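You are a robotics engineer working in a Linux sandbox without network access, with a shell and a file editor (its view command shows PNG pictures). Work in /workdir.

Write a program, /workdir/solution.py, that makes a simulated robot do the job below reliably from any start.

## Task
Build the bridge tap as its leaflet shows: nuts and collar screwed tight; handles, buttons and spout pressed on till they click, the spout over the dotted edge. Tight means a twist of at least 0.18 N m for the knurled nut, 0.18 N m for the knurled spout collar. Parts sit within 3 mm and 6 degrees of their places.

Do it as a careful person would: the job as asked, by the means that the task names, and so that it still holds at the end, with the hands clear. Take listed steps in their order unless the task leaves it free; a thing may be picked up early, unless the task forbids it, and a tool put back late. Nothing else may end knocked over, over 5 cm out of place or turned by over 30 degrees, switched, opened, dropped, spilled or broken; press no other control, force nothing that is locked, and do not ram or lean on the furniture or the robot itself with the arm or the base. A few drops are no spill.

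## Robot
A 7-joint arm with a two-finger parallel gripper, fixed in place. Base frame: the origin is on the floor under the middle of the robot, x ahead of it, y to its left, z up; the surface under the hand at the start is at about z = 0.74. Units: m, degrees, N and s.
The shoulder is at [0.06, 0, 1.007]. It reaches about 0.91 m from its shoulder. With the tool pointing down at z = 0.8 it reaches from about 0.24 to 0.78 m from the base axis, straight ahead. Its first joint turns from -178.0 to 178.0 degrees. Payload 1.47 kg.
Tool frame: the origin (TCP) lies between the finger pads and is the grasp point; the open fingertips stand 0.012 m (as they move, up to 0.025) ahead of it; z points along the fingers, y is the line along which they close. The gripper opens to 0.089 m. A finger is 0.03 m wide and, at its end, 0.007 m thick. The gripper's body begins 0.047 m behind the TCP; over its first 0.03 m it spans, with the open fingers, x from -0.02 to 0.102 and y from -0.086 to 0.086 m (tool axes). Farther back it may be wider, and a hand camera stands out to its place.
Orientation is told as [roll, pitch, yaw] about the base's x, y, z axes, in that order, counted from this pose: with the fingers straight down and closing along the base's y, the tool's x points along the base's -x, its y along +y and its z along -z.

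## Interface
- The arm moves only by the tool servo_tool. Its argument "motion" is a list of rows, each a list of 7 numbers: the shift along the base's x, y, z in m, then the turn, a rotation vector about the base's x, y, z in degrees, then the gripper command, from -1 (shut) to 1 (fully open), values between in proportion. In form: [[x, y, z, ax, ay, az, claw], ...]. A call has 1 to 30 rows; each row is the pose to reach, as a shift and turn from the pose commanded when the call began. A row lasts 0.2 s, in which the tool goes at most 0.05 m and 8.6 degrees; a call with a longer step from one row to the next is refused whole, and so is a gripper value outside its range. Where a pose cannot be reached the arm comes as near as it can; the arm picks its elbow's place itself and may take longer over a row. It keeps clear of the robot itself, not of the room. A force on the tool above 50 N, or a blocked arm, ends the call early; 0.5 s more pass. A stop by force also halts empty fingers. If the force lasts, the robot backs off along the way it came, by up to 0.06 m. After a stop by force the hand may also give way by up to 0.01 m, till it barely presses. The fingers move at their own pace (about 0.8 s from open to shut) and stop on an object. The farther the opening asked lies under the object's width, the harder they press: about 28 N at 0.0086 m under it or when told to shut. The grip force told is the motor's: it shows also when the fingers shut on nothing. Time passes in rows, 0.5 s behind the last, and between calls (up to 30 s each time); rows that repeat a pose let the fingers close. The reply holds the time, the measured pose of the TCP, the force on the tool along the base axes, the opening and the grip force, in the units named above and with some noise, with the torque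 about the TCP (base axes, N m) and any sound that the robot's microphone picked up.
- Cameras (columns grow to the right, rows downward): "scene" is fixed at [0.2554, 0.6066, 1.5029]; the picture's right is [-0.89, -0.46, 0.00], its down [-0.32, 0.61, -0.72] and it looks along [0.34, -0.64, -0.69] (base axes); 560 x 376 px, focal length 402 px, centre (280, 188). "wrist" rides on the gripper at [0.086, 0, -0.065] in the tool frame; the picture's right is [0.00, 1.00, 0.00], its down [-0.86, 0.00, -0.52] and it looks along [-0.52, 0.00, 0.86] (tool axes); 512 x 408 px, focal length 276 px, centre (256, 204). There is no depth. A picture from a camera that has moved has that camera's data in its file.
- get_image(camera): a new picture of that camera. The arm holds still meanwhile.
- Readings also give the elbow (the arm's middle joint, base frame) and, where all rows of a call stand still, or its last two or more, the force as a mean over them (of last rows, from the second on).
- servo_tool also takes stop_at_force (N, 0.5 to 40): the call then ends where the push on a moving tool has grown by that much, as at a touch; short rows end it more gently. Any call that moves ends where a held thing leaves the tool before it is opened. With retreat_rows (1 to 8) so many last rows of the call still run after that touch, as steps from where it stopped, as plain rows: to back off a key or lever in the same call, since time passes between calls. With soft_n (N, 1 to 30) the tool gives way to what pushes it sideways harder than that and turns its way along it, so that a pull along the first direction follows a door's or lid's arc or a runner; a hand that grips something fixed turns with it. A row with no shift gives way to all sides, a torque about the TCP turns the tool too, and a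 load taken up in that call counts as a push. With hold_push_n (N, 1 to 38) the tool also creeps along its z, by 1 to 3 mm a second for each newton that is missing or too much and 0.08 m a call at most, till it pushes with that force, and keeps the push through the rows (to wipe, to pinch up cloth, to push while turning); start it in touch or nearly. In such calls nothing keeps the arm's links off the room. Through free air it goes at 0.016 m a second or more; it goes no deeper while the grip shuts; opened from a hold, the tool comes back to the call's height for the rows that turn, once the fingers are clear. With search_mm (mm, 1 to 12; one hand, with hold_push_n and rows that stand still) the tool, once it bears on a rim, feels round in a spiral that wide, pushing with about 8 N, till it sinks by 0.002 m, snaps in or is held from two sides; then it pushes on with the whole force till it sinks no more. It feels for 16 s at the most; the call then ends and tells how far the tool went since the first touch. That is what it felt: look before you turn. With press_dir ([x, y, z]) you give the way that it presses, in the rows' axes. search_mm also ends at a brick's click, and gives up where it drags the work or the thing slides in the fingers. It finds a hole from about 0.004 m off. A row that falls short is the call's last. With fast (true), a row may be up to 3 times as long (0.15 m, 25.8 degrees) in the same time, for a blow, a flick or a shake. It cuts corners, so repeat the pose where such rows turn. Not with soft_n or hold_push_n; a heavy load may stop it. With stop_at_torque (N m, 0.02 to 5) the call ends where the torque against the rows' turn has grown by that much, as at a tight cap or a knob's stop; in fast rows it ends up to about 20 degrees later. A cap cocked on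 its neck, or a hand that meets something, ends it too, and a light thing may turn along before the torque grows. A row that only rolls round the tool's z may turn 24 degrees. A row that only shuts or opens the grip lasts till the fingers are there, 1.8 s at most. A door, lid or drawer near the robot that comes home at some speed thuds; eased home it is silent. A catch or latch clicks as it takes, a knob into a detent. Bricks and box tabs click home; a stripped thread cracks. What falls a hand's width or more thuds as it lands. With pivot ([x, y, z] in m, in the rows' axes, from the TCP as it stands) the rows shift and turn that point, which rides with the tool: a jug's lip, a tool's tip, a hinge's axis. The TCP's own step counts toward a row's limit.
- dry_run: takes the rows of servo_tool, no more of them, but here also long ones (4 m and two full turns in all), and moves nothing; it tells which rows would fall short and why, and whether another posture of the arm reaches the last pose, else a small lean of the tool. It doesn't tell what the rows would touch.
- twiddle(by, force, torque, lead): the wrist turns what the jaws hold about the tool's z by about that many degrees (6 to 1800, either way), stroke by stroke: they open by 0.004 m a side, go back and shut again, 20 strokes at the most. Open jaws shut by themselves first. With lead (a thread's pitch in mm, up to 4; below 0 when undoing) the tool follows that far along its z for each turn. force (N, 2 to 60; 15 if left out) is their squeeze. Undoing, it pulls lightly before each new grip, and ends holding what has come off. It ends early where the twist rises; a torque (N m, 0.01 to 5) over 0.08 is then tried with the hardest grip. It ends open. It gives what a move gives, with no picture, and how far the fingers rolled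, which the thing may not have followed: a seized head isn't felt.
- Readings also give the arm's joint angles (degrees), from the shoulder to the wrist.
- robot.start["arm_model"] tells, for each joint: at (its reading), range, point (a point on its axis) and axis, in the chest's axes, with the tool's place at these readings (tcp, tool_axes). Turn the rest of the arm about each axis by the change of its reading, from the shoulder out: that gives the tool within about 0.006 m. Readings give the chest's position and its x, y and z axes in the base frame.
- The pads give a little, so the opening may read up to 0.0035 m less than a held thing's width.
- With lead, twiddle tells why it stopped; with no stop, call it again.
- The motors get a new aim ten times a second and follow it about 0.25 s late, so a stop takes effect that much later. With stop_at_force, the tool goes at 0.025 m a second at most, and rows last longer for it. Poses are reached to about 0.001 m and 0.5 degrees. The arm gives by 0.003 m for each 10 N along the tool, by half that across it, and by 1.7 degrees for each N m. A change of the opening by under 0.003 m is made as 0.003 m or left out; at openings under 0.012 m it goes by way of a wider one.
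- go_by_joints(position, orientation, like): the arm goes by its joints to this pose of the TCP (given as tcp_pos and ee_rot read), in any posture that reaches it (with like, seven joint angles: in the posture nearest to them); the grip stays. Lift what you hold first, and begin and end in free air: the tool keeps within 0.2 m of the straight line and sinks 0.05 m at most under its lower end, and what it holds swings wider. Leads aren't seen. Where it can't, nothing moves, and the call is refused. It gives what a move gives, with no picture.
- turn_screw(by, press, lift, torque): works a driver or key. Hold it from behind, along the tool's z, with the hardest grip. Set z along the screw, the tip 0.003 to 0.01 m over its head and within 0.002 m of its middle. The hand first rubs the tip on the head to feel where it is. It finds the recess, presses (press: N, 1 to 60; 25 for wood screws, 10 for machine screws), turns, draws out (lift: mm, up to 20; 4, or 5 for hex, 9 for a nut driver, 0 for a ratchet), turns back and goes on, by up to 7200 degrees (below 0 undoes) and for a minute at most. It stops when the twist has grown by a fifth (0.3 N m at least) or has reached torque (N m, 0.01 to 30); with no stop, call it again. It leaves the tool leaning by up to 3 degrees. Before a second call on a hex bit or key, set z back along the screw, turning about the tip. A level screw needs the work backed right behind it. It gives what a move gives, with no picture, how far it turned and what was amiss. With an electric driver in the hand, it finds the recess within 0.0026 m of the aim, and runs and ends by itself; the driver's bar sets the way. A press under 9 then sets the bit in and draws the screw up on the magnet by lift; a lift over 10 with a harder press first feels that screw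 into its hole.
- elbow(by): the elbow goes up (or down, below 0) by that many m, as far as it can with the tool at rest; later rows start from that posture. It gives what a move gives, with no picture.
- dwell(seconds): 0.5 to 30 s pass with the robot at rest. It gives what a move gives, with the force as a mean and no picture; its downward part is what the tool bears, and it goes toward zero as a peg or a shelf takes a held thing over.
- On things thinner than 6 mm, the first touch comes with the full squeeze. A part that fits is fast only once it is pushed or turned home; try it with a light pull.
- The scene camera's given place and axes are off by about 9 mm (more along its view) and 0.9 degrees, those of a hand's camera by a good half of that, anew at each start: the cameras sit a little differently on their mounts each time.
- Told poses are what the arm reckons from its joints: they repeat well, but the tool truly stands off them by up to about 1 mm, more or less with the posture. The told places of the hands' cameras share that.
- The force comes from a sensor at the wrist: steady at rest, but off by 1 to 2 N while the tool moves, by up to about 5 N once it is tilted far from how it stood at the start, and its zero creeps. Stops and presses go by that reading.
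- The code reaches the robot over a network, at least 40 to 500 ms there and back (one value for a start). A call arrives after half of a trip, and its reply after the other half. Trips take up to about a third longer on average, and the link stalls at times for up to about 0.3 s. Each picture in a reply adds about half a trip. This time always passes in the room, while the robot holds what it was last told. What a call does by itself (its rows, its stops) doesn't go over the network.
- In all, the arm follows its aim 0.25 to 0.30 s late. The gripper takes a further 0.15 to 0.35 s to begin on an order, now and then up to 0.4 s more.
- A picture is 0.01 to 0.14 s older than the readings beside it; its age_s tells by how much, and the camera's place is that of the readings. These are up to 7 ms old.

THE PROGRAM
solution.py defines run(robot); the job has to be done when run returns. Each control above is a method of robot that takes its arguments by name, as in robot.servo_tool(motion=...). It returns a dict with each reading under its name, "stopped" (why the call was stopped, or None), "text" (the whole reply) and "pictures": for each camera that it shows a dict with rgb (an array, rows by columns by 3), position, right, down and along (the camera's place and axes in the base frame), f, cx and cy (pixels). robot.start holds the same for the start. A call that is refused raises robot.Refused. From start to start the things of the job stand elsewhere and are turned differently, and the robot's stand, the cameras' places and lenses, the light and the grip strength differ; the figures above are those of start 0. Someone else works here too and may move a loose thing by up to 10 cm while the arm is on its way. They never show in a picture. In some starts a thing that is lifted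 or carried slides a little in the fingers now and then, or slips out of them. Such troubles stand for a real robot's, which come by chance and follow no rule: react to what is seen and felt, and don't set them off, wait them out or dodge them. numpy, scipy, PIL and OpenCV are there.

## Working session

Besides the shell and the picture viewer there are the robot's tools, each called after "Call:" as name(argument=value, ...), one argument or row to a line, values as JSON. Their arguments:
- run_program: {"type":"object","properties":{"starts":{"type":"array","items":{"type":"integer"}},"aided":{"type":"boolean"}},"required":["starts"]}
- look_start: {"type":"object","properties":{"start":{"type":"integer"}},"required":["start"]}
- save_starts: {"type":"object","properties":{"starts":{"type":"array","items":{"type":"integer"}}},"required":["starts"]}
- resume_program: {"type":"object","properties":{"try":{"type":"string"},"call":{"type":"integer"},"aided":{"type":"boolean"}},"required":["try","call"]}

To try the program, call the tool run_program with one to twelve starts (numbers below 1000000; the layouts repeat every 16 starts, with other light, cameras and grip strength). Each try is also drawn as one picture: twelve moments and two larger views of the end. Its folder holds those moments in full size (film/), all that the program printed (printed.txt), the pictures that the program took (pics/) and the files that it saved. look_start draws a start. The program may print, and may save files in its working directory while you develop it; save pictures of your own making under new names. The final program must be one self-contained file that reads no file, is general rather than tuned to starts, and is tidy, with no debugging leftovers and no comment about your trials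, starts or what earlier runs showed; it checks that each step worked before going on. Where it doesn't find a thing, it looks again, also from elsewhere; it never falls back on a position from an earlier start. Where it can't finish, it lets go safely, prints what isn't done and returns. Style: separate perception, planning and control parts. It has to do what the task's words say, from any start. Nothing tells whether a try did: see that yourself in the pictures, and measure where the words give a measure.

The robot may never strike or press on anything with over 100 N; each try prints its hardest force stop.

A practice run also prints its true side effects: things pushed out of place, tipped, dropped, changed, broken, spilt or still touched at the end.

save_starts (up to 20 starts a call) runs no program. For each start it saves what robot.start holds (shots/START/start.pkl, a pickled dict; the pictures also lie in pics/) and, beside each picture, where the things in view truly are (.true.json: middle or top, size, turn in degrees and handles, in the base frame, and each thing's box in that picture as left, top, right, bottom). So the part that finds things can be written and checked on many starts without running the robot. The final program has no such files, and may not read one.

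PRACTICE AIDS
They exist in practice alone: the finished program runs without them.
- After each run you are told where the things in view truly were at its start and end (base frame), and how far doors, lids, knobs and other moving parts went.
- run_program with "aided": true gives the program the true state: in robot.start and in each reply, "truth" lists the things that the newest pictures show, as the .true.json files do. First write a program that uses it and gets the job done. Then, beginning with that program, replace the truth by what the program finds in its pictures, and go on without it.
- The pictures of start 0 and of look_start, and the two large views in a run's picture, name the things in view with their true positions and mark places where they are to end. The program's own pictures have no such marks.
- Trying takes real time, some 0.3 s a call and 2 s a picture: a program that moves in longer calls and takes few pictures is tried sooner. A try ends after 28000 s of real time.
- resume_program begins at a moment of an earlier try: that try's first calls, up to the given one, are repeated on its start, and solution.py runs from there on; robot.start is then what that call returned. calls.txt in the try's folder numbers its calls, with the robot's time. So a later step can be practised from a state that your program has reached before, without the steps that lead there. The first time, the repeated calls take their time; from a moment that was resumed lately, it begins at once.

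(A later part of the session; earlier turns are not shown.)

```bash
cd /workdir; cat src/36_search.py src/38_scene.py
```

```text
def evidence(shape, poses, view, blur):
    """How well the picture bears out the shape at each of the poses, in millimetres of matching edge."""
    local = (inverse(view.pose) @ poses).astype(np.float32)
    middles = apply(local, shape.middle[None])[:, 0]
    toward_camera = -(middles[:, None] @ local[:, :3, :3])[:, 0]
    table, index = shape.outlines, (toward_camera @ shape.DIRECTIONS.T).argmax(1)
    points = apply(local, table.points[index])
    tangents = table.tangents[index] @ np.swapaxes(local[:, :3, :3], 1, 2)
    du, dv = (tangents[..., i] - tangents[..., 2] * points[..., i] / points[..., 2] for i in (0, 1))
    level = np.abs(BLURS - blur * view.focal / np.median(middles[:, 2])).argmin()
    found = sample(view.edges[level], view.pixels(points))
    edges = ((found[..., 0] * (dv * dv - du * du) - 2 * found[..., 1] * du * dv) / (du * du + dv * dv + 1e-6)).mean(1)
    height, width = view.free.shape
    u, v = np.moveaxis(view.pixels(apply(local, table.face_points[index])).round().astype(int), -1, 0)
    inside = (u >= 0) & (u < width) & (v >= 0) & (v < height)
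    finishes = table.finishes[index]
    mirrors_ground = (table.reflections[index] @ poses[:, 2, :3, None])[..., 0] < 0
    finishes = np.where((finishes == CHROME) & mirrors_ground, MIRRORED_WOOD, finishes)
    faces = (view.finishes[finishes, v.clip(0, height - 1), u.clip(0, width - 1)] * inside).mean(1)
    return (edges - 0.15) * table.length[index] / MM + 0.1 * faces * table.area[index] / MM ** 2


def gap_under(kind, poses, ground):
    """How far the kind floats over the ground at each pose; negative where it would sink in."""
    return distance_to(ground, apply(poses, kind.shape.hull), 0.03).min(1)


def resting(kind, poses, ground):
    """The poses set down on each level of the ground, as far as the kind can lie there."""
    lowest = apply(poses, kind.shape.hull)[..., 2].min(1)
    poses = np.concatenate([shift(z=solid.pose[2, 3] + solid.half[2] - lowest) @ poses for solid in ground
                            if solid.distance(position(poses) * [1, 1, 0] + solid.pose[2, 3] * Z).min() < 0.02])
    return poses[np.abs(gap_under(kind, poses, ground)) < 0.004]


def climb(merit, poses, pivot, stages, freedom=np.ones(6)):
    """Improves the best of the poses by random trials about a pivot in their own frame; returns the very best.

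    merit(poses, blur) scores poses. Each stage gives the blur, how many poses go on, and the trials' spread.
    """
    random = np.random.default_rng(0)
    for blur, count, shift_spread, turn_spread in stages:
        poses = poses[np.argsort(-merit(poses, blur))[:count]]
        for _ in range(2):
            steps = random.normal(size=(len(poses), max(14, 96 // count), 6)) * freedom
            steps *= [shift_spread] * 3 + [turn_spread] * 3
            steps[:, 0] = 0
            trials = nudged(poses[:, None] @ shift_by(pivot), steps) @ shift_by(-pivot)
            scores = merit(trials.reshape(-1, 4, 4), blur).reshape(len(poses), -1)
            poses = trials[np.arange(len(poses)), scores.argmax(1)]
    best = scores.max(1).argmax()
    return poses[best], scores[best].max()


STAGES = [(0.002, 14, 0.0015, 8), (0.0012, 6, 0.001, 5), (0.0006, 3, 0.0005, 3), (0.0003, 1, 0.0003, 2)]


def settle_in(kind, views, seeds, ground, stages):
    """The pose, climbed to from the seeds, in which the kind rests on the ground and best explains the pictures."""
    def merit(poses, blur):
        unrest = np.maximum(np.abs(gap_under(kind, poses, ground)) - 0.0015, 0) / MM
        return np.mean([evidence(kind.shape, poses, view, blur) for view in views], 0) - 4 * unrest

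    batches = (resting(kind, batch @ shift_by(-kind.shape.middle), ground)
               for batch in np.array_split(seeds, len(seeds) // 8000 + 1))
    seeds = np.concatenate([batch[np.argsort(-merit(batch, stages[0][0]))[:100]] for batch in batches if len(batch)])
    return climb(merit, seeds, kind.shape.middle, stages)


def recognise_spout(views, spot, ground, reach):
    """Like recognise, for the spout lying on either side."""
    offsets = np.arange(-reach, reach + MM, 0.014)
    x, y, yaw, side = grid(spot[0] + offsets, spot[1] + offsets, np.arange(0, 360, 10), (90, -90))
    stages = [(0.006, 40, 0.005, 5), (0.004, 14, 0.003, 4), (0.002, 6, 0.002, 2), (0.001, 2, 0.001, 1)]
    return settle_in(SPOUT, views, shift(x, y, spot[2]) @ turn(Z, yaw) @ turn(X, side), ground, stages)


def recognise(kind, views, spot, ground):
    """The pose near the spot in which the kind best explains the pictures, and the evidence for it.

    Close to the spot it is tried in all attitudes; farther off only standing, inverted and lying.
    """
    plain = np.concatenate([[Z, -Z], turn(Z, np.arange(0, 360, 24))[:, :3, 0]])
    spins = turn(Z, np.arange(0, kind.period, 22.5) if kind.period else [0])
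    seeds = []
    for axes, reach in ((sphere_directions(70), 0.008), (plain[:2], 0.028), (plain[2:], 0.02)):
        axes = axes[axes[:, 2] > -0.01] if kind.two_faced else axes
        attitudes = (turn_onto(Z, axes)[:, None] @ spins).reshape(-1, 4, 4)
        x, y = grid(*[np.arange(-reach, reach + MM, 0.004)] * 2)
        places = shift(x + spot[0], y + spot[1], spot[2])[np.hypot(x, y) < reach + MM]
        seeds.append((places[:, None] @ attitudes).reshape(-1, 4, 4))
    return settle_in(kind, views, np.concatenate(seeds), ground, STAGES)


def part_matches(kind, views, pose, reach, solids=()):
    matches = []
    for view in views:
        outline = kind.shape.outline(position(inverse(pose) @ view.pose))
        matches.append(match_edges(view, outline.points, outline.tangents, pose, reach, solids))
    return matches


def fit_part(kind, views, pose, spreads, reaches=(2, 1.5, 1.5), solids=()):
    """The pose refined on the pictures' edges, free by the spreads, and the share of the kind's edges found."""
    middle = shift_by(kind.shape.middle)

    def pose_of(values):
        return nudged(pose @ middle, values) @ inverse(middle)

    values, share = fit_edges(lambda trial, reach: part_matches(kind, views, trial, reach, solids),
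                              pose_of, spreads, reaches)
    return pose_of(values), share


def share_in_place(kind, views, pose, solids=()):
    """The share of the kind's edges that the pictures show where that pose puts them."""
    return fit_part(kind, views, pose, [0.0003] * 3 + [0.5] * 3, (1.5, 1.5), solids)[1]


def uprightness(part, views, solids):
    """By how much more of its edges are found with a two-faced part taken as it is than taken upside down."""
    spreads = [0.001, 0.001, 0.0003, 0.5, 0.5, 0.001]
    upright, flipped = (fit_part(part.kind, views, pose, spreads, solids=solids)[1]
                        for pose in (part.pose, part.pose @ part.kind.flip))
    return upright - flipped


def find_on_socket(kind, views, home, rise, solids):
    """Where a part sits between its home and `rise` above that; and its evidence times its share of edges found."""
    def merit(poses, blur):
        return np.mean([evidence(kind.shape, poses, view, blur) for view in views], 0)

    height, yaw = grid(np.arange(0, rise, 0.002), np.arange(0, kind.period or 1, 7.5))
    tilts = np.concatenate([[np.eye(4)], turn_by(14 * turn(Z, np.arange(0, 360, 60))[:, :3, 0])])
    seeds = ((home @ shift(z=height) @ turn(Z, yaw))[:, None] @ tilts).reshape(-1, 4, 4)
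    near, far = (fit_part(kind, views, start, [0.001] * 3 + [2] * 3, solids=solids)
                 for start in (home, climb(merit, seeds, kind.shape.middle, STAGES[1:])[0]))
    pose, share = far if far[1] > near[1] + 0.1 else near
    return pose, merit(pose[None], 0.0005)[0] * share


def slipped(pose, opening, slips):
    """The pose, in the tool frame, of a held part once it has slid down its axis and swung between the pads.

    The third measure of a slip, toward one of the pads, only takes up small errors of the camera and the grip.
    """
    slide, swing, aside = np.moveaxis(slips, -1, 0)
    pads = shift(z=tip_reach(opening) - 0.006)
    return shift(y=aside) @ pads @ turn(Y, swing) @ inverse(pads) @ pose @ shift(z=-slide)


def fit_slip(held, view, start):
    """The slip near the start that best lays a held part over the picture, and the share of edges found."""
    kind = SPIGOT if held.kind is SPOUT else held.kind
    values, share = fit_edges(lambda pose, reach: part_matches(kind, [view], pose, reach),
                              lambda values: view.tool @ slipped(held.pose, view.opening, start + values),
                              (0.002, 3, 0.001), (3, 2, 1.5, 1.5))
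    return start + values, share


def find_slip(held, view, before):
    """Like fit_slip, over all likely slips; a big change from the one before must explain the picture better."""
    kind, swings = (SPIGOT, np.arange(-24, 25, 0.75)) if held.kind is SPOUT else (held.kind, np.arange(-24, 25, 3))
    changes = np.stack(grid(np.arange(-3, 16) * MM, swings, (-MM, 0, MM)), -1)
    scores = evidence(kind.shape, view.tool @ slipped(held.pose, view.opening, before + changes), view, 0.0005)
    is_small = (np.abs(changes[:, 0]) < 0.0025) & (np.abs(changes[:, 1]) * held.kind.height < 0.3)
    near, far = (max((fit_slip(held, view, before + change) for change in starts), key=lambda fit: fit[1])
                 for starts in ([np.zeros(3), changes[is_small][scores[is_small].argmax()]],
                                changes[np.argsort(-scores)[:3]]))
    return far if far[1] > near[1] + 0.1 else near

def fit_plate(shape, views, pose, reaches, spreads, solids):
    """The pose of a flat rectangle refined on its rim, and the share of the rim that was found."""
    rim = shape.creases.any(1)

    def rim_matches(trial, reach):
        return [match_edges(view, shape.points[rim], shape.creases[rim], trial, reach, solids) for view in views]

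    values, share = fit_edges(rim_matches, lambda values: nudged(pose, values), spreads, reaches)
    return nudged(pose, values), share


def find_leaflet(views, board, solids):
    """Looks behind the board for a leaning sheet that is paper inside and wood in front; gives its foot's pose."""
    x, y, yaw = grid(np.arange(0.13, 0.3, 0.01), np.arange(-0.24, 0.241, 0.012), np.arange(-12, 13, 3))
    feet = board @ shift(x, y, -BOARD_THICKNESS) @ turn(Z, yaw)
    inside = apply(LEAFLET_LEAN, np.stack(grid(np.linspace(-0.135, 0.135, 5), np.linspace(-0.197, 0.197, 7), 0), -1))
    outside = apply(LEAFLET_LEAN, np.stack(np.c_[grid(np.linspace(-0.135, 0.135, 7), (-0.223, 0.223), 0),
                                                grid(-0.163, np.linspace(-0.197, 0.197, 9), 0)], -1))
    score = 0
    for view in views:
        paper = blurred(view.finishes[CHROME] - 0.2 * view.free, 2) * view.uncovered(solids)
        for sign, points in ((1, inside), (-1, outside)):
            score += sign * sample(paper, view.project(apply(feet, points))).sum(1)
    return feet[score.argmax()]


def level_map(views, images, cells, solids):
    """The images laid onto the cells and averaged, nearer views counting more; and how well each cell is seen."""
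    total, seen = 0, 0
    for view, image in zip(views, images):
        layers = np.dstack([image, view.free * view.uncovered(solids)])
        values, weights = np.moveaxis(sample(layers, view.project(cells)), -1, 0)
        weights = weights * (0.3 / norm(cells - position(view.pose))) ** 2
        total, seen = total + weights * values, seen + weights
    return total / np.maximum(seen, 1e-6), seen


def find_cloths(views, board, solids):
    """Boxes around the big blue patches beside the board."""
    size = 0.01
    x, y = np.meshgrid(np.arange(-0.6, 0.6, size), np.arange(-0.8, 0.8, size), indexing="ij")
    local = np.stack([x, y, 0 * x], -1)
    blue, seen = level_map(views, [view.finishes[BLUE] for view in views], apply(board, local), solids)
    labels, count = ndimage.label(ndimage.binary_opening((blue > 0.3) & (seen > 0), np.ones((4, 4))))
    patches = [local[labels == label] / MM for label in range(1, count + 1)]
    return [box(*np.transpose([patch.min(0) - 12, patch.max(0) + [12, 12, 90]])).moved(board) for patch in patches]


@dataclass(eq=False)
class Part:
    kind: Kind
    pose: np.ndarray
    evidence: float = np.inf                          # 0 for a doubtful find, infinite for a part put there
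    views: list = field(default_factory=list)         # from close by

    @property
    def solids(self):
        return moved(self.kind.solids, self.pose)

    @property
    def middle(self):
        return apply(self.pose, self.kind.shape.middle[None])[0]

    @property
    def stands(self):
        return tilt_of(self.pose) < 1


class Scene:
    """What is known of the workplace."""

    LEAST_EVIDENCE = 30
    LEAST_SHARE = 0.27       # of a part's edges that must be found in place

    def __init__(self):
        self.body = None
        self.board = None
        self.surroundings = []
        self.loose = []
        self.mounted = []            # parts whose poses are given in the body's frame
        self.unknown_below = NOMINAL_BOARD_HEIGHT + 0.27

    def ground(self):
        """The table, the board and the body's slab."""
        if self.board is None:
            return []
        return [box((-1500, 1500), (-1500, 1500), (-100, -BOARD_THICKNESS / MM)).moved(self.board),
                box((-125, 125), (-370, 370), (-40, 0)).moved(self.board), BODY_SOLIDS[0].moved(self.body)]

    def tap(self):
        """The body with what is mounted on it."""
        return moved(BODY_SOLIDS + [solid for part in self.mounted for solid in part.solids], self.body)

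    def fixtures(self):
        spouts = [solid for part in self.loose if part.kind is SPOUT for solid in part.solids]
        return self.tap() + moved(STAND_SOLIDS, self.board) + self.surroundings + spouts

    def standing(self, without=None):
        """Everything that stands on the ground, but for one loose part."""
        if self.board is None:
            return []
        return (self.tap() + moved(STAND_SOLIDS, self.board) + self.surroundings
                + [solid for part in self.loose if part is not without for solid in part.solids])

    def solids(self, without=None):
        return self.ground()[:2] + self.standing(without)

    def forget(self, part):
        self.loose = [other for other in self.loose if other is not part]

    def map_fixtures(self, views):
        """Finds the board, the spout on its stand, the leaflet and any cloth."""
        solids = moved(BODY_SOLIDS + STAND_SOLIDS + moved(SPOUT.solids, SPOUT_ON_STAND), self.body)
        self.board, _ = fit_plate(BOARD_TOP, views, self.body, (10, 6, 3, 2), [0.01, 0.01, 1e-4, 0.01, 0.01, 2], solids)
        sheet, _ = fit_plate(LEAFLET_SHEET, views, find_leaflet(views, self.board, solids) @ LEAFLET_LEAN,
                             (10, 7, 5, 3, 2), [0.01, 0.01, 0.003, 0.5, 0.5, 2], solids)
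        leaflet = moved(LEAFLET_SOLIDS, sheet @ inverse(LEAFLET_LEAN))
        self.surroundings = leaflet + find_cloths(views, self.board, solids + leaflet)
        self.loose = [Part(SPOUT, self.board @ SPOUT_ON_STAND)]

    def map_parts(self, views, hiding=(), least_seen=0.2):
        """Forgets the small parts whose places the pictures show bare, and takes in those that are new."""
        size = 0.003
        x, y = np.meshgrid(np.arange(-0.34, 0.34, size), np.arange(-0.56, 0.56, size), indexing="ij")
        cells = apply(self.board, np.stack([x, y, 0 * x + 0.005], -1))
        fixtures = self.fixtures() + list(hiding)
        foreign, seen = level_map(views, [view.foreign for view in views], cells, fixtures)
        seen = seen > least_seen
        foreign = blurred(foreign * seen, 0.006 / size)
        for part in self.loose:
            near = norm((cells - part.middle)[..., :2]) < 0.014
            if part.kind is not SPOUT and near.any() and seen[near].all() and foreign[near].max() < 0.15:
                self.forget(part)
        peaks = (foreign == ndimage.maximum_filter(foreign, 7)) & (foreign > 0.36)
        for spot in cells[peaks][np.argsort(-foreign[peaks])]:
            showing = sorted((view for view in views if view.shows(spot[None], fixtures)[0]),
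                             key=lambda view: norm(position(view.pose) - spot))
            for _ in range(2):
                part = showing and not self._explains(spot, showing) and self.identify(showing[:3], spot)
                if not part:
                    break
                self.loose.append(part)

    def _explains(self, spot, views):
        """Whether one of the cameras sees a known part in front of the spot."""
        distances = np.arange(-0.02, 0.06, 0.004)[:, None]
        rays = np.array([spot + distances * unit(position(view.pose) - spot) for view in views])
        return distance_to([solid for part in self.loose for solid in part.solids], rays).min() < 0.005

    def identify(self, views, spot, kinds=SMALL_KINDS):
        """The part near the spot that best explains what the known parts leave unexplained; or None.

        From close by, enough of its edges must be found in place. From afar, a doubtful part is returned as well.
        """
        known = [solid for part in self.loose if part.kind is not SPOUT and norm(part.middle - spot) < 0.1
                 for solid in part.solids]
        views, standing = [view.without(known) for view in views], self.standing()
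        is_far, found = norm(position(views[0].pose) - spot) > 0.3, {}
        for _ in range(2):
            parts = [Part(kind, *recognise(kind, views, spot, self.ground())) for kind in kinds]
            for part in sorted(parts, key=lambda part: -part.evidence)[:3]:
                sunk = -distance_to(standing, apply(part.pose, part.kind.skin)).min()
                if part.evidence > self.LEAST_EVIDENCE and sunk < 0.012 and distance_to(standing, part.middle) > 0.003:
                    found[part] = fit_part(part.kind, views, part.pose, [0.001] * 3 + [4] * 3, solids=standing)[1]
            best = max(found, key=lambda part: part.evidence * found[part], default=None)
            if best is None or found[best] > self.LEAST_SHARE:
                return best
            spot = best.middle
        return replace(best, evidence=0.0) if is_far else None

    def refine(self, part, views):
        """Fits a loose part's pose closely; one that is nearly upright is taken to stand on the ground."""
        kind, solids = part.kind, self.standing(part)
        if kind is SPOUT:
            spreads = [0.003, 0.003, 1e-4, 0.001, 0.001, 2] if part.stands else [0.003] * 3 + [2] * 3
            part.pose, _ = fit_part(kind, views, part.pose, spreads, (8, 5, 3, 2, 1.5), solids)
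            return
        if not part.stands:
            part.pose, _ = fit_part(kind, views, part.pose, [0.001] * 3 + [4] * 3, solids=solids)
        levels = np.array([solid.pose[2, 3] + solid.half[2] for solid in self.ground()])
        level = levels[np.abs(levels - part.pose[2, 3]).argmin()]
        if tilt_of(part.pose) < 10 and abs(level - part.pose[2, 3]) < 0.004:
            upright = placed_at(turn(Z, yaw_of(part.pose)), part.middle * [1, 1, 0] + level * Z)
            spreads = [0.002, 0.002, 1e-4, 0.001, 0.001, 4 if kind.period else 0.001]
            part.pose, _ = fit_part(kind, views, upright, spreads, (3, 2, 1.5), solids)
```

```bash
cd /workdir; cat src/50_kinematics.py src/55_paths.py src/58_grasps.py
```

```text
# ======================================================================================
# Planning
# ======================================================================================

class Kinematics:
    """The arm's geometry as the robot tells it. Postures are solved with the elbow up."""

    ELBOW_UP = np.array([0.0, 35, 0, 80, 0, 65, 0])
    LEAST_BEND = 32      # of the elbow joint, which keeps the arm from stretching fully
    STIFFNESS = np.array([1500, 1500, 1000, 1000, 1000, 800, 800])      # of the joints, N m per radian

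    def __init__(self, start):
        model = start["arm_model"]
        chest = shift_by(start["chest position"])
        tool = shift_by(model["tcp"])
        tool[:3, :3] = Rotation.from_matrix(np.transpose(model["tool_axes"])).as_matrix()
        self.tool = chest @ tool
        self.rest = np.array(model["at"], float)
        self.limits = np.array(model["range"], float) + [4, -4]
        self.axes = unit(model["axis"])
        self.points = apply(chest, np.array(model["point"], float))
        self.shoulder = self.points[1]

    def forward(self, joints):
        """Tool poses, and a point on each joint's axis and its direction, for rows of joint angles."""
        chain = np.tile(np.eye(4), (len(joints), 1, 1))
        points, axes = [], []
        for point, axis, angles in zip(self.points, self.axes, (joints - self.rest).T):
            points.append(chain[:, :3, :3] @ point + position(chain))
            axes.append(chain[:, :3, :3] @ axis)
            link = turn(axis, angles)
            link[:, :3, 3] = point - link[:, :3, :3] @ point
            chain = chain @ link
        return chain @ self.tool, np.stack(points, 1), np.stack(axes, 1)

    def jacobian(self, joints):
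        """Tool poses, and the tool's shift and turn for each radian of each joint."""
        poses, points, axes = self.forward(joints)
        columns = np.concatenate([np.cross(axes, position(poses)[:, None] - points), axes], -1)
        return poses, np.swapaxes(columns, 1, 2)

    def give(self, joints, force):
        """The step by which the tool's aim must lead its pose for it to exert that force."""
        (pose,), (jacobian,) = self.jacobian(joints[None])
        step = jacobian @ (jacobian[:3].T @ force / self.STIFFNESS)
        shifted = step[:3] + 0.00015 * (force + axis_of(pose) * (axis_of(pose) @ force))
        return np.r_[shifted, np.degrees(step[3:])] / 0.84

    def guess(self, poses):
        """Rough joint angles: the arm swung toward each pose, and the hand rolled to suit it."""
        joints = np.tile(self.ELBOW_UP, (len(poses), 1))
        left = inverse(self.forward(joints[:1])[0])
        offsets = position(poses) - self.shoulder
        joints[:, 0] = np.degrees(np.arctan2(offsets[:, 1], offsets[:, 0]))
        left = left @ turn(Z, -joints[:, 0]) @ poses
        joints[:, 6] = np.degrees(np.arctan2(left[:, 1, 0] - left[:, 0, 1], left[:, 0, 0] + left[:, 1, 1]))
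        return joints

    def solve(self, poses):
        """Joint angles for the poses, and which of the poses can be reached."""
        joints = self.guess(poses)
        weights = np.array([1, 1, 1, 0.3, 0.3, 0.3])
        for _ in range(16):
            reached, jacobian = self.jacobian(joints)
            errors = step_between(reached, poses) * weights
            errors[:, 3:] = np.radians(errors[:, 3:])
            jacobian = jacobian * weights[:, None]
            jacobian[:, :, 2] = 0
            transposed = np.swapaxes(jacobian, 1, 2)
            change = np.degrees(transposed @ np.linalg.solve(jacobian @ transposed + 2e-4 * np.eye(6),
                                                             errors[..., None]))[..., 0]
            joints += change * np.minimum(1, 25 / (np.abs(change).max(1, keepdims=True) + 1e-9))
            joints[:, 3] = np.maximum(joints[:, 3], self.LEAST_BEND)
        joints[:, 6] = wrapped(joints[:, 6])
        within = ((joints > self.limits[:, 0]) & (joints < self.limits[:, 1])).all(1)
        return joints, within & (norm(errors) < 0.0005)

    def link_spheres(self, joints):
        """Centres and radii of spheres that cover the upper arm, the forearm and the wrist."""
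        _, points, axes = self.forward(joints)
        shoulder, upper, elbow, wrist, flange = (points[:, i] for i in (1, 2, 3, 5, 6))
        centres = [shoulder + (upper - shoulder) * share for share in (0.35, 0.5, 0.65, 0.8, 1.0)]
        centres += [elbow] + [wrist - axes[:, 4] * back for back in np.arange(0, 0.33, 0.04)] + [flange]
        return np.stack(centres, 1), np.array([0.058] * 6 + [0.052] * 10)

    def may_reach(self, poses):
        """A quick test that weeds out most poses that are too far away."""
        flange = position(poses) - 0.247 * axis_of(poses) - self.shoulder
        along = (flange * axis_of(poses)).sum(-1)
        across = np.sqrt(np.maximum(norm(flange) ** 2 - along ** 2, 0))
        return np.hypot(across - 0.076, along) < 0.65


class Pathfinder:
    """Finds postures, viewpoints and paths that keep the arm and the hand clear of the scene."""

    MARGIN = 0.018

    def __init__(self, kinematics, scene):
        self.kinematics = kinematics
        self.scene = scene

    def clearance(self, joints, poses, points, solids):
        """How far the arm's links and the given tool points stay from the solids, for each pose."""
        centres, radii = self.kinematics.link_spheres(joints)
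        links = (distance_to(solids, centres, 0.1) - radii).min(1)
        tool = apply(poses, points)
        above_unknown = tool[..., 2].min(1) - self.scene.unknown_below
        return np.minimum.reduce([links, distance_to(solids, tool, 0.03).min(1), above_unknown])

    def usable(self, poses, points, solids, margin):
        """Which poses can be reached with that much room around the given tool points."""
        good = self.kinematics.may_reach(poses)
        if good.any():
            joints, reached = self.kinematics.solve(poses[good])
            if reached.any():
                reached[reached] = self.clearance(joints[reached], poses[good][reached], points, solids) > margin
            good[good] = reached
        return good

    def viewpoint(self, target, distance, points, joints, earlier=(), slant=30, subject=None):
        """A tool pose that shows the target from about that distance and slant, unlike earlier sight lines."""
        yaw, pitch, bearing, stretch = grid(np.arange(0, 360, 15), (-30, -15, 0, 15, 30, 45, 60),
                                            (6, 18, 32), (1, 1.2, 1.5, 1.9, 2.4))
        poses = turn(Z, yaw) @ turn(Y, pitch) @ DOWN
        sights = axis_of(poses @ turn(Y, -bearing))
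        cameras = target - sights * (distance * stretch)[:, None]
        poses = placed_at(poses, cameras - poses[:, :3, :3] @ CAMERA_PLACE)
        cost = (np.abs(angle_between(sights, -Z) - slant) / 15 + np.abs(pitch) / 40 + np.abs(bearing - 28) / 60
                + 3 * (stretch - 1) + np.abs(self.kinematics.guess(poses)[:, 6] - joints[6]) / 200)
        for sight in earlier:
            cost += 4 * np.maximum(0, 1 - angle_between(sights, sight) / 42)
        rays = target - sights[:, None] * np.arange(0.03, distance, 0.006)[:, None]
        cost += 400 * np.maximum(0, 0.014 - distance_to(self.scene.solids(subject), rays).min(1))
        solids = self.scene.solids()
        for batch in by_cost(cost, self.kinematics.may_reach(poses)):
            good = self.usable(poses[batch], points, solids, self.MARGIN)
            if good.any():
                return poses[batch[good][0]]
        return None

    def route(self, joints, goal, points, solids):
        """Joint angles to pass through on the way to the goal pose, with as wide a margin as can be had; or None."""
        routes = (self._route(joints, goal, points, solids, self.MARGIN * share) for share in (1, 0.55, 0.25))
        return next((route for route in routes if route is not None), None)

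    def _route(self, joints, goal, points, solids, margin):
        start = self.kinematics.forward(joints[None])[0][0]
        poses = np.concatenate([[start, goal], self._refuges(start), self._refuges(goal)])
        nodes, good = self.kinematics.solve(poses)
        if not good[1]:
            return None
        nodes[0] = joints
        room = self.clearance(nodes, poses, points, solids)
        good = good & (room > margin / 2)
        good[:2] = True
        nodes, poses, room = nodes[good], poses[good], np.minimum(room[good], margin)
        lengths = (norm(position(poses)[:, None] - position(poses)) + 0.06
                   + norm((nodes[:, None] - nodes)[..., 3:]) / 1500)
        checked = set()
        while True:
            total, before = dijkstra(lengths, indices=0, return_predecessors=True)
            if np.isinf(total[1]):
                return None
            chain = [1]
            while chain[0] != 0:
                chain.insert(0, before[chain[0]])
            edges = [edge for edge in zip(chain, chain[1:]) if edge not in checked]
            if not edges:
                return nodes[chain]
            for a, b in edges:
                checked.add((a, b))
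                if not self._is_free(nodes[a], nodes[b], room[a], room[b], margin, points, solids):
                    lengths[a, b] = lengths[b, a] = np.inf
                    break

    def _refuges(self, pose):
        """Poses behind, above and robot-ward of a pose, through which a path may lead."""
        inward = unit((self.kinematics.shoulder - position(pose)) * [1, 1, 0])
        upright = placed_at(turn_onto(axis_of(pose), -Z) @ pose, position(pose))
        rise, pull = grid((0.03, 0.06, 0.1, 0.15, 0.21, 0.28, 0.34), (0, 0.4, 0.9))
        lifts = shift_by(rise[:, None] * (Z + pull[:, None] * inward))
        backs = pose @ shift(z=-np.array([0.02, 0.05, 0.1, 0.16]))
        return np.concatenate([backs, lifts @ pose] + [lifts[9:] @ upright] * bool(tilt_of(pose) < 170))

    def _is_free(self, a, b, room_a, room_b, margin, points, solids):
        """Whether a straight move of the joints keeps the margin, which may taper toward tight ends."""
        levers = np.array([0.8, 0.8, 0.5, 0.55, 0.3, 0.3, 0.11])
        count = int(norm(np.radians(b - a) * levers) / 0.012) + 3
        joints = np.linspace(a, b, count)
        poses = self.kinematics.forward(joints)[0]
        gone = np.r_[0, np.cumsum(norm(np.diff(position(poses), axis=0)))]
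        needed = np.minimum(room_a + 0.15 * gone, room_b + 0.15 * (gone[-1] - gone))
        needed = np.minimum(needed, margin) - 0.0015
        for first in range(0, count, 12):
            part = slice(first, first + 12)
            if (self.clearance(joints[part], poses[part], points, solids) < needed[part]).any():
                return False
        return True


def by_cost(cost, allowed=True, size=32):
    """Batches of indices, the cheapest first."""
    order = np.argsort(cost)
    order = order[np.broadcast_to(allowed, cost.shape)[order]]
    return [order[first:first + size] for first in range(0, len(order), size)]


@dataclass
class Grasp:
    pose: np.ndarray      # of the tool, in the part's frame
    width: float          # of the part between the pads
    opening: float        # of the fingers as they come and go


def pad_holds(band, leans):
    """Ways to hold a band with the pads closing along its y: tool poses in the part's frame, and their costs."""
    heights = np.linspace(band.low + 2, band.high - 2, min(int((band.high - band.low) / 8 + 1.5) | 1, 7))
    lean, height, across, depth = grid(leans, heights, (-11, -5.5, 0, 5.5, 11), (2, 3.5, 6, 8, 14))
    poses = (shift(band.offset * MM, 0, height * MM) @ turn(Y, lean) @ DOWN
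             @ shift(across * MM, 0, depth * MM - tip_reach(band.width)))
    off_middle = np.abs(height - heights.mean()) / (band.high - band.low)
    return poses, 5 / depth + (across / 12) ** 2 + off_middle + 2 / band.radius


def lowest_hand_point(poses, width):
    """The height of the hand's lowest corner at each tool pose."""
    corners = np.concatenate([solid.corners() for solid in finger_solids(width) + PALM_SOLIDS])
    corners = corners[ConvexHull(corners).vertices]
    return (poses[..., 2, :3] @ corners.T).min(-1) + poses[..., 2, 3]


def hand_fits(kind, grasp):
    """Whether the hand can come up to the part and shut with only its pads touching."""
    points = apply(inverse(grasp.pose), kind.skin)
    on_the_way = points + np.array([0, 0.01, 0.022, 0.036])[:, None, None] * Z
    return (distance_to(finger_solids(grasp.width), points).min() > -0.0008
            and distance_to(finger_solids(grasp.opening) + PALM_SOLIDS, on_the_way).min() > 0.002)


class GraspPlanner:
    """Chooses how to take a part and where to put it down."""

    STANDOFF = 0.05
    SLACK = 0.012        # how far the fingers may slide down the spout as they press it home
    YAWS = np.arange(0, 360, 15)

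    def __init__(self, paths, gaps=(0.014, 0.008), margin=0.002, link_margin=0.006):
        self.paths = paths
        self.scene = paths.scene
        self.gaps = gaps          # by how much the fingers open wider than a part, as far as there is room
        self.margin = margin      # between the hand and other things
        self.link_margin = link_margin      # the same for the spheres around the arm, which are on the large side

    def room(self, tools, width, opening, without=None, lift=STANDOFF):
        """The room around the hand as it comes along its z, shuts and lifts; negative where that can't be done."""
        standing, ground = self.scene.standing(without), self.scene.ground()[:2]
        points = np.concatenate([hand_points(width), hand_points(opening)])
        room = np.where(self.paths.kinematics.may_reach(tools), 0.02, -1)
        backs = [tools @ shift(z=-back) for back in (0, self.STANDOFF, 0.022)]
        for poses in backs + [shift(z=lift) @ tools, shift(z=lift / 2) @ tools]:
            left = np.flatnonzero(room > 0)
            if len(left):
                joints, reached = self.paths.kinematics.solve(poses[left])
                centres, radii = self.paths.kinematics.link_spheres(joints)
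                hand = apply(poses[left], points)
                room[left] = np.minimum.reduce([
                    room[left], np.where(reached, 1, -1),
                    (distance_to(ground + standing, centres, 0.1) - radii).min(1) - self.link_margin,
                    distance_to(standing, hand, 0.025).min(1) - self.margin,
                    np.where(distance_to(ground, hand, 0.005).min(1) > 0.0012, 1, -1)])
        return room

    def upright(self, part, tips, joints):
        """A grasp along a standing part's axis, with the fingertips that high above its foot; or None."""
        width = part.kind.bands[0].width
        yaws = np.arange(0, 360, part.kind.period or 15)
        grasps = turn(Z, yaws) @ shift(z=tips + tip_reach(width)) @ DOWN
        tools = part.pose @ grasps
        for gap in self.gaps:
            room = self.room(tools, width, width + gap, part)
            if room.max() > 0:
                cost = self._awkwardness(tools, part.middle, joints, part) - np.minimum(room, 0.01) / 0.004
                return Grasp(grasps[np.where(room > 0, cost, np.inf).argmin()], width, width + gap)
        return None

    def _awkwardness(self, tools, target, joints, subject=None):
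        """A cost for the wrist's roll, and for things between the camera at its standoff and the target."""
        roll = wrapped(self.paths.kinematics.guess(tools)[:, 6])
        cameras = apply(tools, CAMERA_PLACE[None] - self.STANDOFF * Z)
        rays = target + (cameras - target) * np.linspace(0.2, 1, 20)[:, None]
        hidden = distance_to(self.scene.standing(subject), rays).min(1) < 0.012
        return np.abs(roll - joints[6]) / 180 + (roll / 140) ** 4 + 2 * hidden

    def mounting_pose(self, kind, grasp, place, lift, joints):
        """The pose, among those that equal the place, in which the held part is best brought to the tap; or None."""
        places = place @ turn(Z, np.arange(0, 360, kind.period or 15))
        tools = places @ grasp.pose
        room = self.room(shift(z=0.006) @ tools, grasp.width, grasp.opening, lift=lift)
        cost = self._awkwardness(tools, position(place) + 0.03 * Z, joints) - room / 0.005
        return places[np.where(room > 0, cost, np.inf).argmin()] if room.max() > 0 else None

    def _seems_free(self, tools, width, without):
        """A quick test of reach and of a few of the hand's points."""
        opening = width + self.gaps[-1]
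        tips = np.concatenate([solid.corners() for solid in finger_solids(opening)[::5]])
        free = (self.paths.kinematics.may_reach(tools)
                & (lowest_hand_point(tools, width) > self.scene.board[2, 3] - BOARD_THICKNESS))
        for points in (tips, hand_points(opening)[::-40], hand_points(opening)[::9]):
            if free.any():
                gaps = distance_to(self.scene.solids(without), apply(tools[free], points), 0.005)
                free[free] = gaps.min(1) > self.margin - 0.0008
        return free

    def _likely_holds(self, part, leans, bands=None):
        """The pad holds, from all sides, that seem free: their spins, unspun poses, widths and costs."""
        found = []
        level_spin = 0 if part.kind.period else np.degrees(np.arctan2(part.pose[2, 1], part.pose[2, 0]))
        for band in bands or part.kind.bands:
            poses, costs = pad_holds(band, leans)
            for spin in np.add(band.spins, level_spin):
                tools = part.pose @ turn(Z, spin) @ poses
                free = self._seems_free(tools, band.width, part)
                found.append((np.full(free.sum(), spin), poses[free], np.full(free.sum(), band.width),
                              costs[free] + lean_of(tools[free]) / 50))
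        return [np.concatenate(column) for column in zip(*found)]

    def _workable(self, part, poses, widths, costs):
        """Yields the index and the Grasp of the holds that work where the part lies, roughly the cheapest first."""
        costs = costs + np.random.default_rng(0).uniform(0, 0.5, len(costs))
        for batch in by_cost(costs, np.isfinite(costs), 32)[:150]:
            batch = batch[self.paths.usable(part.pose @ poses[batch], np.zeros((1, 3)), self.scene.solids(part),
                                            self.link_margin - 0.002)]
            for width, gap in product(np.unique(widths[batch]), self.gaps):
                some = [i for i in batch[widths[batch] == width]
                        if hand_fits(part.kind, Grasp(poses[i], width, width + gap))]
                if some:
                    room = self.room(part.pose @ poses[some], width, width + gap, part)
                    yield from ((i, Grasp(poses[i], width, width + gap)) for i in np.array(some)[room > 0])

    def slanted(self, part, place):
        """A grasp for the spout that serves both where it lies and at its place; or None.

        The pads close in the plane of its arch, so that its weight can't swing it, and the camera sees its foot.
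        """
        spins, poses, widths, costs = self._likely_holds(part, np.arange(-90, 91, 15))
        poses = turn(Z, spins) @ poses
        costs += np.abs(wrapped(spins - 90, 180)) / 10
        costs += np.maximum(40 - angle_between(position(poses @ shift_by(CAMERA_PLACE)), Z), 0) / 5
        lifted = shift(z=2 * self.STANDOFF) @ place
        costs[~self.paths.kinematics.may_reach(lifted @ poses)] = np.inf
        costs[~self._seems_free(place @ poses, widths.max(), part)] = np.inf
        for _, grasp in self._workable(part, poses, widths, costs):
            if self._may_press(part, place, grasp, self.SLACK):
                return grasp
        return None

    def _may_press(self, spout, place, grasp, slack):
        tools = shift(z=np.array([0, -slack])) @ place @ grasp.pose
        return self.room(tools, grasp.width, grasp.opening, spout, 2 * self.STANDOFF).min() > 0.001

    def above_bead(self, spout):
        """A grasp low on the spout, from where the pads can bear on its bead; or None."""
        spins, poses, widths, costs = self._likely_holds(spout, np.arange(-90, 91, 7.5), [ABOVE_BEAD])
        poses, over_bead = turn(Z, spins) @ poses, lowest_hand_point(poses, ABOVE_BEAD.width) - ABOVE_BEAD.low * MM
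        good = (over_bead > 0) & (over_bead < 0.005)
        good[good] = (self._seems_free(shift(z=-0.006) @ spout.pose @ poses[good], ABOVE_BEAD.width, spout)
                      & (distance_to(SPOUT.solids, apply(poses[good], hand_points(FULL_OPENING)[::-7])).min(1) > 0.003))
        holds = self._workable(spout, poses, widths, np.where(good, costs, np.inf))
        return next((grasp for _, grasp in holds if self._may_press(spout, spout.pose, grasp, 0.006)), None)

    def restanding(self, part):
        """A grasp and a pose on free ground that bring the part nearer to standing within reach; or None.

        A part that is too far over is first laid on its side, and so is the spout, which can't stand.
        A small part may be let go a little askew or aloft.
        """
        bands, tilts, askew = None, np.arange(0, tilt_of(part.pose) + 45, 90), np.array([0, 8, 16, -8, -16])
        if part.kind is SPOUT:
            bands, tilts, askew = [replace(SPOUT.bands[0], spins=(90, 270))], [90], np.zeros(1)
        spins, poses, widths, costs = self._likely_holds(part, np.arange(-180, 180, 7.5), bands)
        for tilt in tilts:
            attitudes = turn(Y, np.r_[tilt + askew, -tilt - askew])
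            hull = apply(turn(Z, 90), part.kind.shape.hull)
            attitudes = shift(z=-apply(attitudes, hull)[..., 2].min(1)) @ attitudes
            tools = attitudes[:, None] @ poses
            aloft = np.zeros(tools.shape[:2])
            for width in np.unique(widths):
                aloft[:, widths == width] = np.maximum(0.002 - lowest_hand_point(tools[:, widths == width], width), 0)
            extra = np.abs(np.tile(askew, 2))[:, None] / 8 + aloft / 0.002 + lean_of(tools) / 50
            extra[aloft > 0.005] = np.inf
            best = extra.argmin(0)
            for i, grasp in islice(self._workable(part, turn(Z, spins) @ poses, widths, costs + extra.min(0)), 12):
                attitude = shift(z=aloft[best[i], i]) @ attitudes[best[i]] @ turn(Z, -spins[i])
                place = self.free_place(part.kind, attitude, grasp, part)
                if place is not None:
                    return grasp, place
        return None

    def dragging(self, part):
        """A tool pose with the shut fingertips on top of a part, and a shift that draws it nearer; or None."""
        inward = unit((self.paths.kinematics.shoulder - part.middle) * [1, 1, 0])
        points = apply(part.pose, part.kind.shape.points)
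        top = points[points[:, 2] > points[:, 2].max() - MM]
        touch = top[np.argsort(-top @ inward)[:len(top) * 2 // 5]].mean(0)
        yaw, lean, roll = grid((-15, 0, 15), np.arange(0, 70, 4), (0, 180))
        tools = turn_onto(X, inward) @ turn(Z, yaw) @ turn(Y, lean) @ DOWN @ turn(Z, roll)
        tips = apply(tools, np.concatenate([solid.corners() for solid in finger_solids(0)[::5]]))
        lowest = tips[..., 2:] < tips[..., 2:].min(1, keepdims=True) + MM
        tools = placed_at(tools, touch - (tips * lowest).sum(1) / lowest.sum(1))
        for way in 0.05 * turn(Z, (0, 25, -25, 50, -50))[:, :3, :3] @ inward:
            track = shift_by(np.linspace(0 * way, way, 6))
            if distance_to(self.scene.standing(part), apply(track @ part.pose, part.kind.skin)).min() > 0.004:
                room = np.minimum(self.room(tools, 0, 0, part), self.room(track[-1] @ tools, 0, 0, part))
                if room.max() > 0:
                    return tools[room.argmax()], way
        return None

    def free_place(self, kind, attitude, grasp, without=None):
        """Where on level, open ground and well within reach a held part can be put down in that attitude; or None."""
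        size, shoulder = 0.01, self.paths.kinematics.shoulder
        x, y = np.meshgrid(np.arange(-0.34, 0.341, size), np.arange(-0.6, 0.601, size), indexing="ij")
        outside = np.maximum(np.abs(x) - 0.125, np.abs(y) - 0.37)
        cells = apply(self.scene.board, np.stack([x, y, -BOARD_THICKNESS * (outside > 0)], -1))
        space = np.minimum(distance_to(self.scene.standing(without), cells + 0.015 * Z, 0.07), 3 * np.abs(outside))
        away = norm((cells - shoulder)[..., :2])
        rows, columns = np.nonzero((space > 0.03) & (away > 0.33) & (away < 0.66))
        rows, columns = rows[::3], columns[::3]
        attitudes = turn(Z, self.YAWS) @ shift_by(-apply(attitude, kind.shape.middle[None])[0] * [1, 1, 0]) @ attitude
        footprints = apply(turn(Z, -yaw_of(self.scene.board)) @ attitudes, kind.skin[::4])[..., :2] / size
        spaces = ndimage.map_coordinates(space, [rows[:, None, None] + footprints[..., 0],
                                                 columns[:, None, None] + footprints[..., 1]], order=1).min(-1)
        spots = cells[rows, columns]
        costs = np.abs(away[rows, columns] - 0.52) / 0.1 - spaces.max(1) / 0.012 + np.abs(outside[rows, columns]) / 0.15
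        costs[spaces.max(1) < 0.022] = np.inf
        for _ in range(6):
            if np.isinf(costs).all():
                break
            best = costs.argmin()
            costs[norm(spots - spots[best]) < 0.06] = np.inf
            places = shift_by(spots[best]) @ attitudes[spaces[best] > 0.7 * spaces[best].max()]
            tools = places @ grasp.pose
            room = self.room(tools, grasp.width, grasp.opening, without)
            if room.max() > 0.004:
                outward = axis_of(tools) @ unit((spots[best] - shoulder) * [1, 1, 0])
                cost = self._awkwardness(tools, spots[best], np.zeros(7), without) - room / 0.005 - 2 * outward
                return places[np.where(room > 0.004, cost, np.inf).argmin()]
        return None
```

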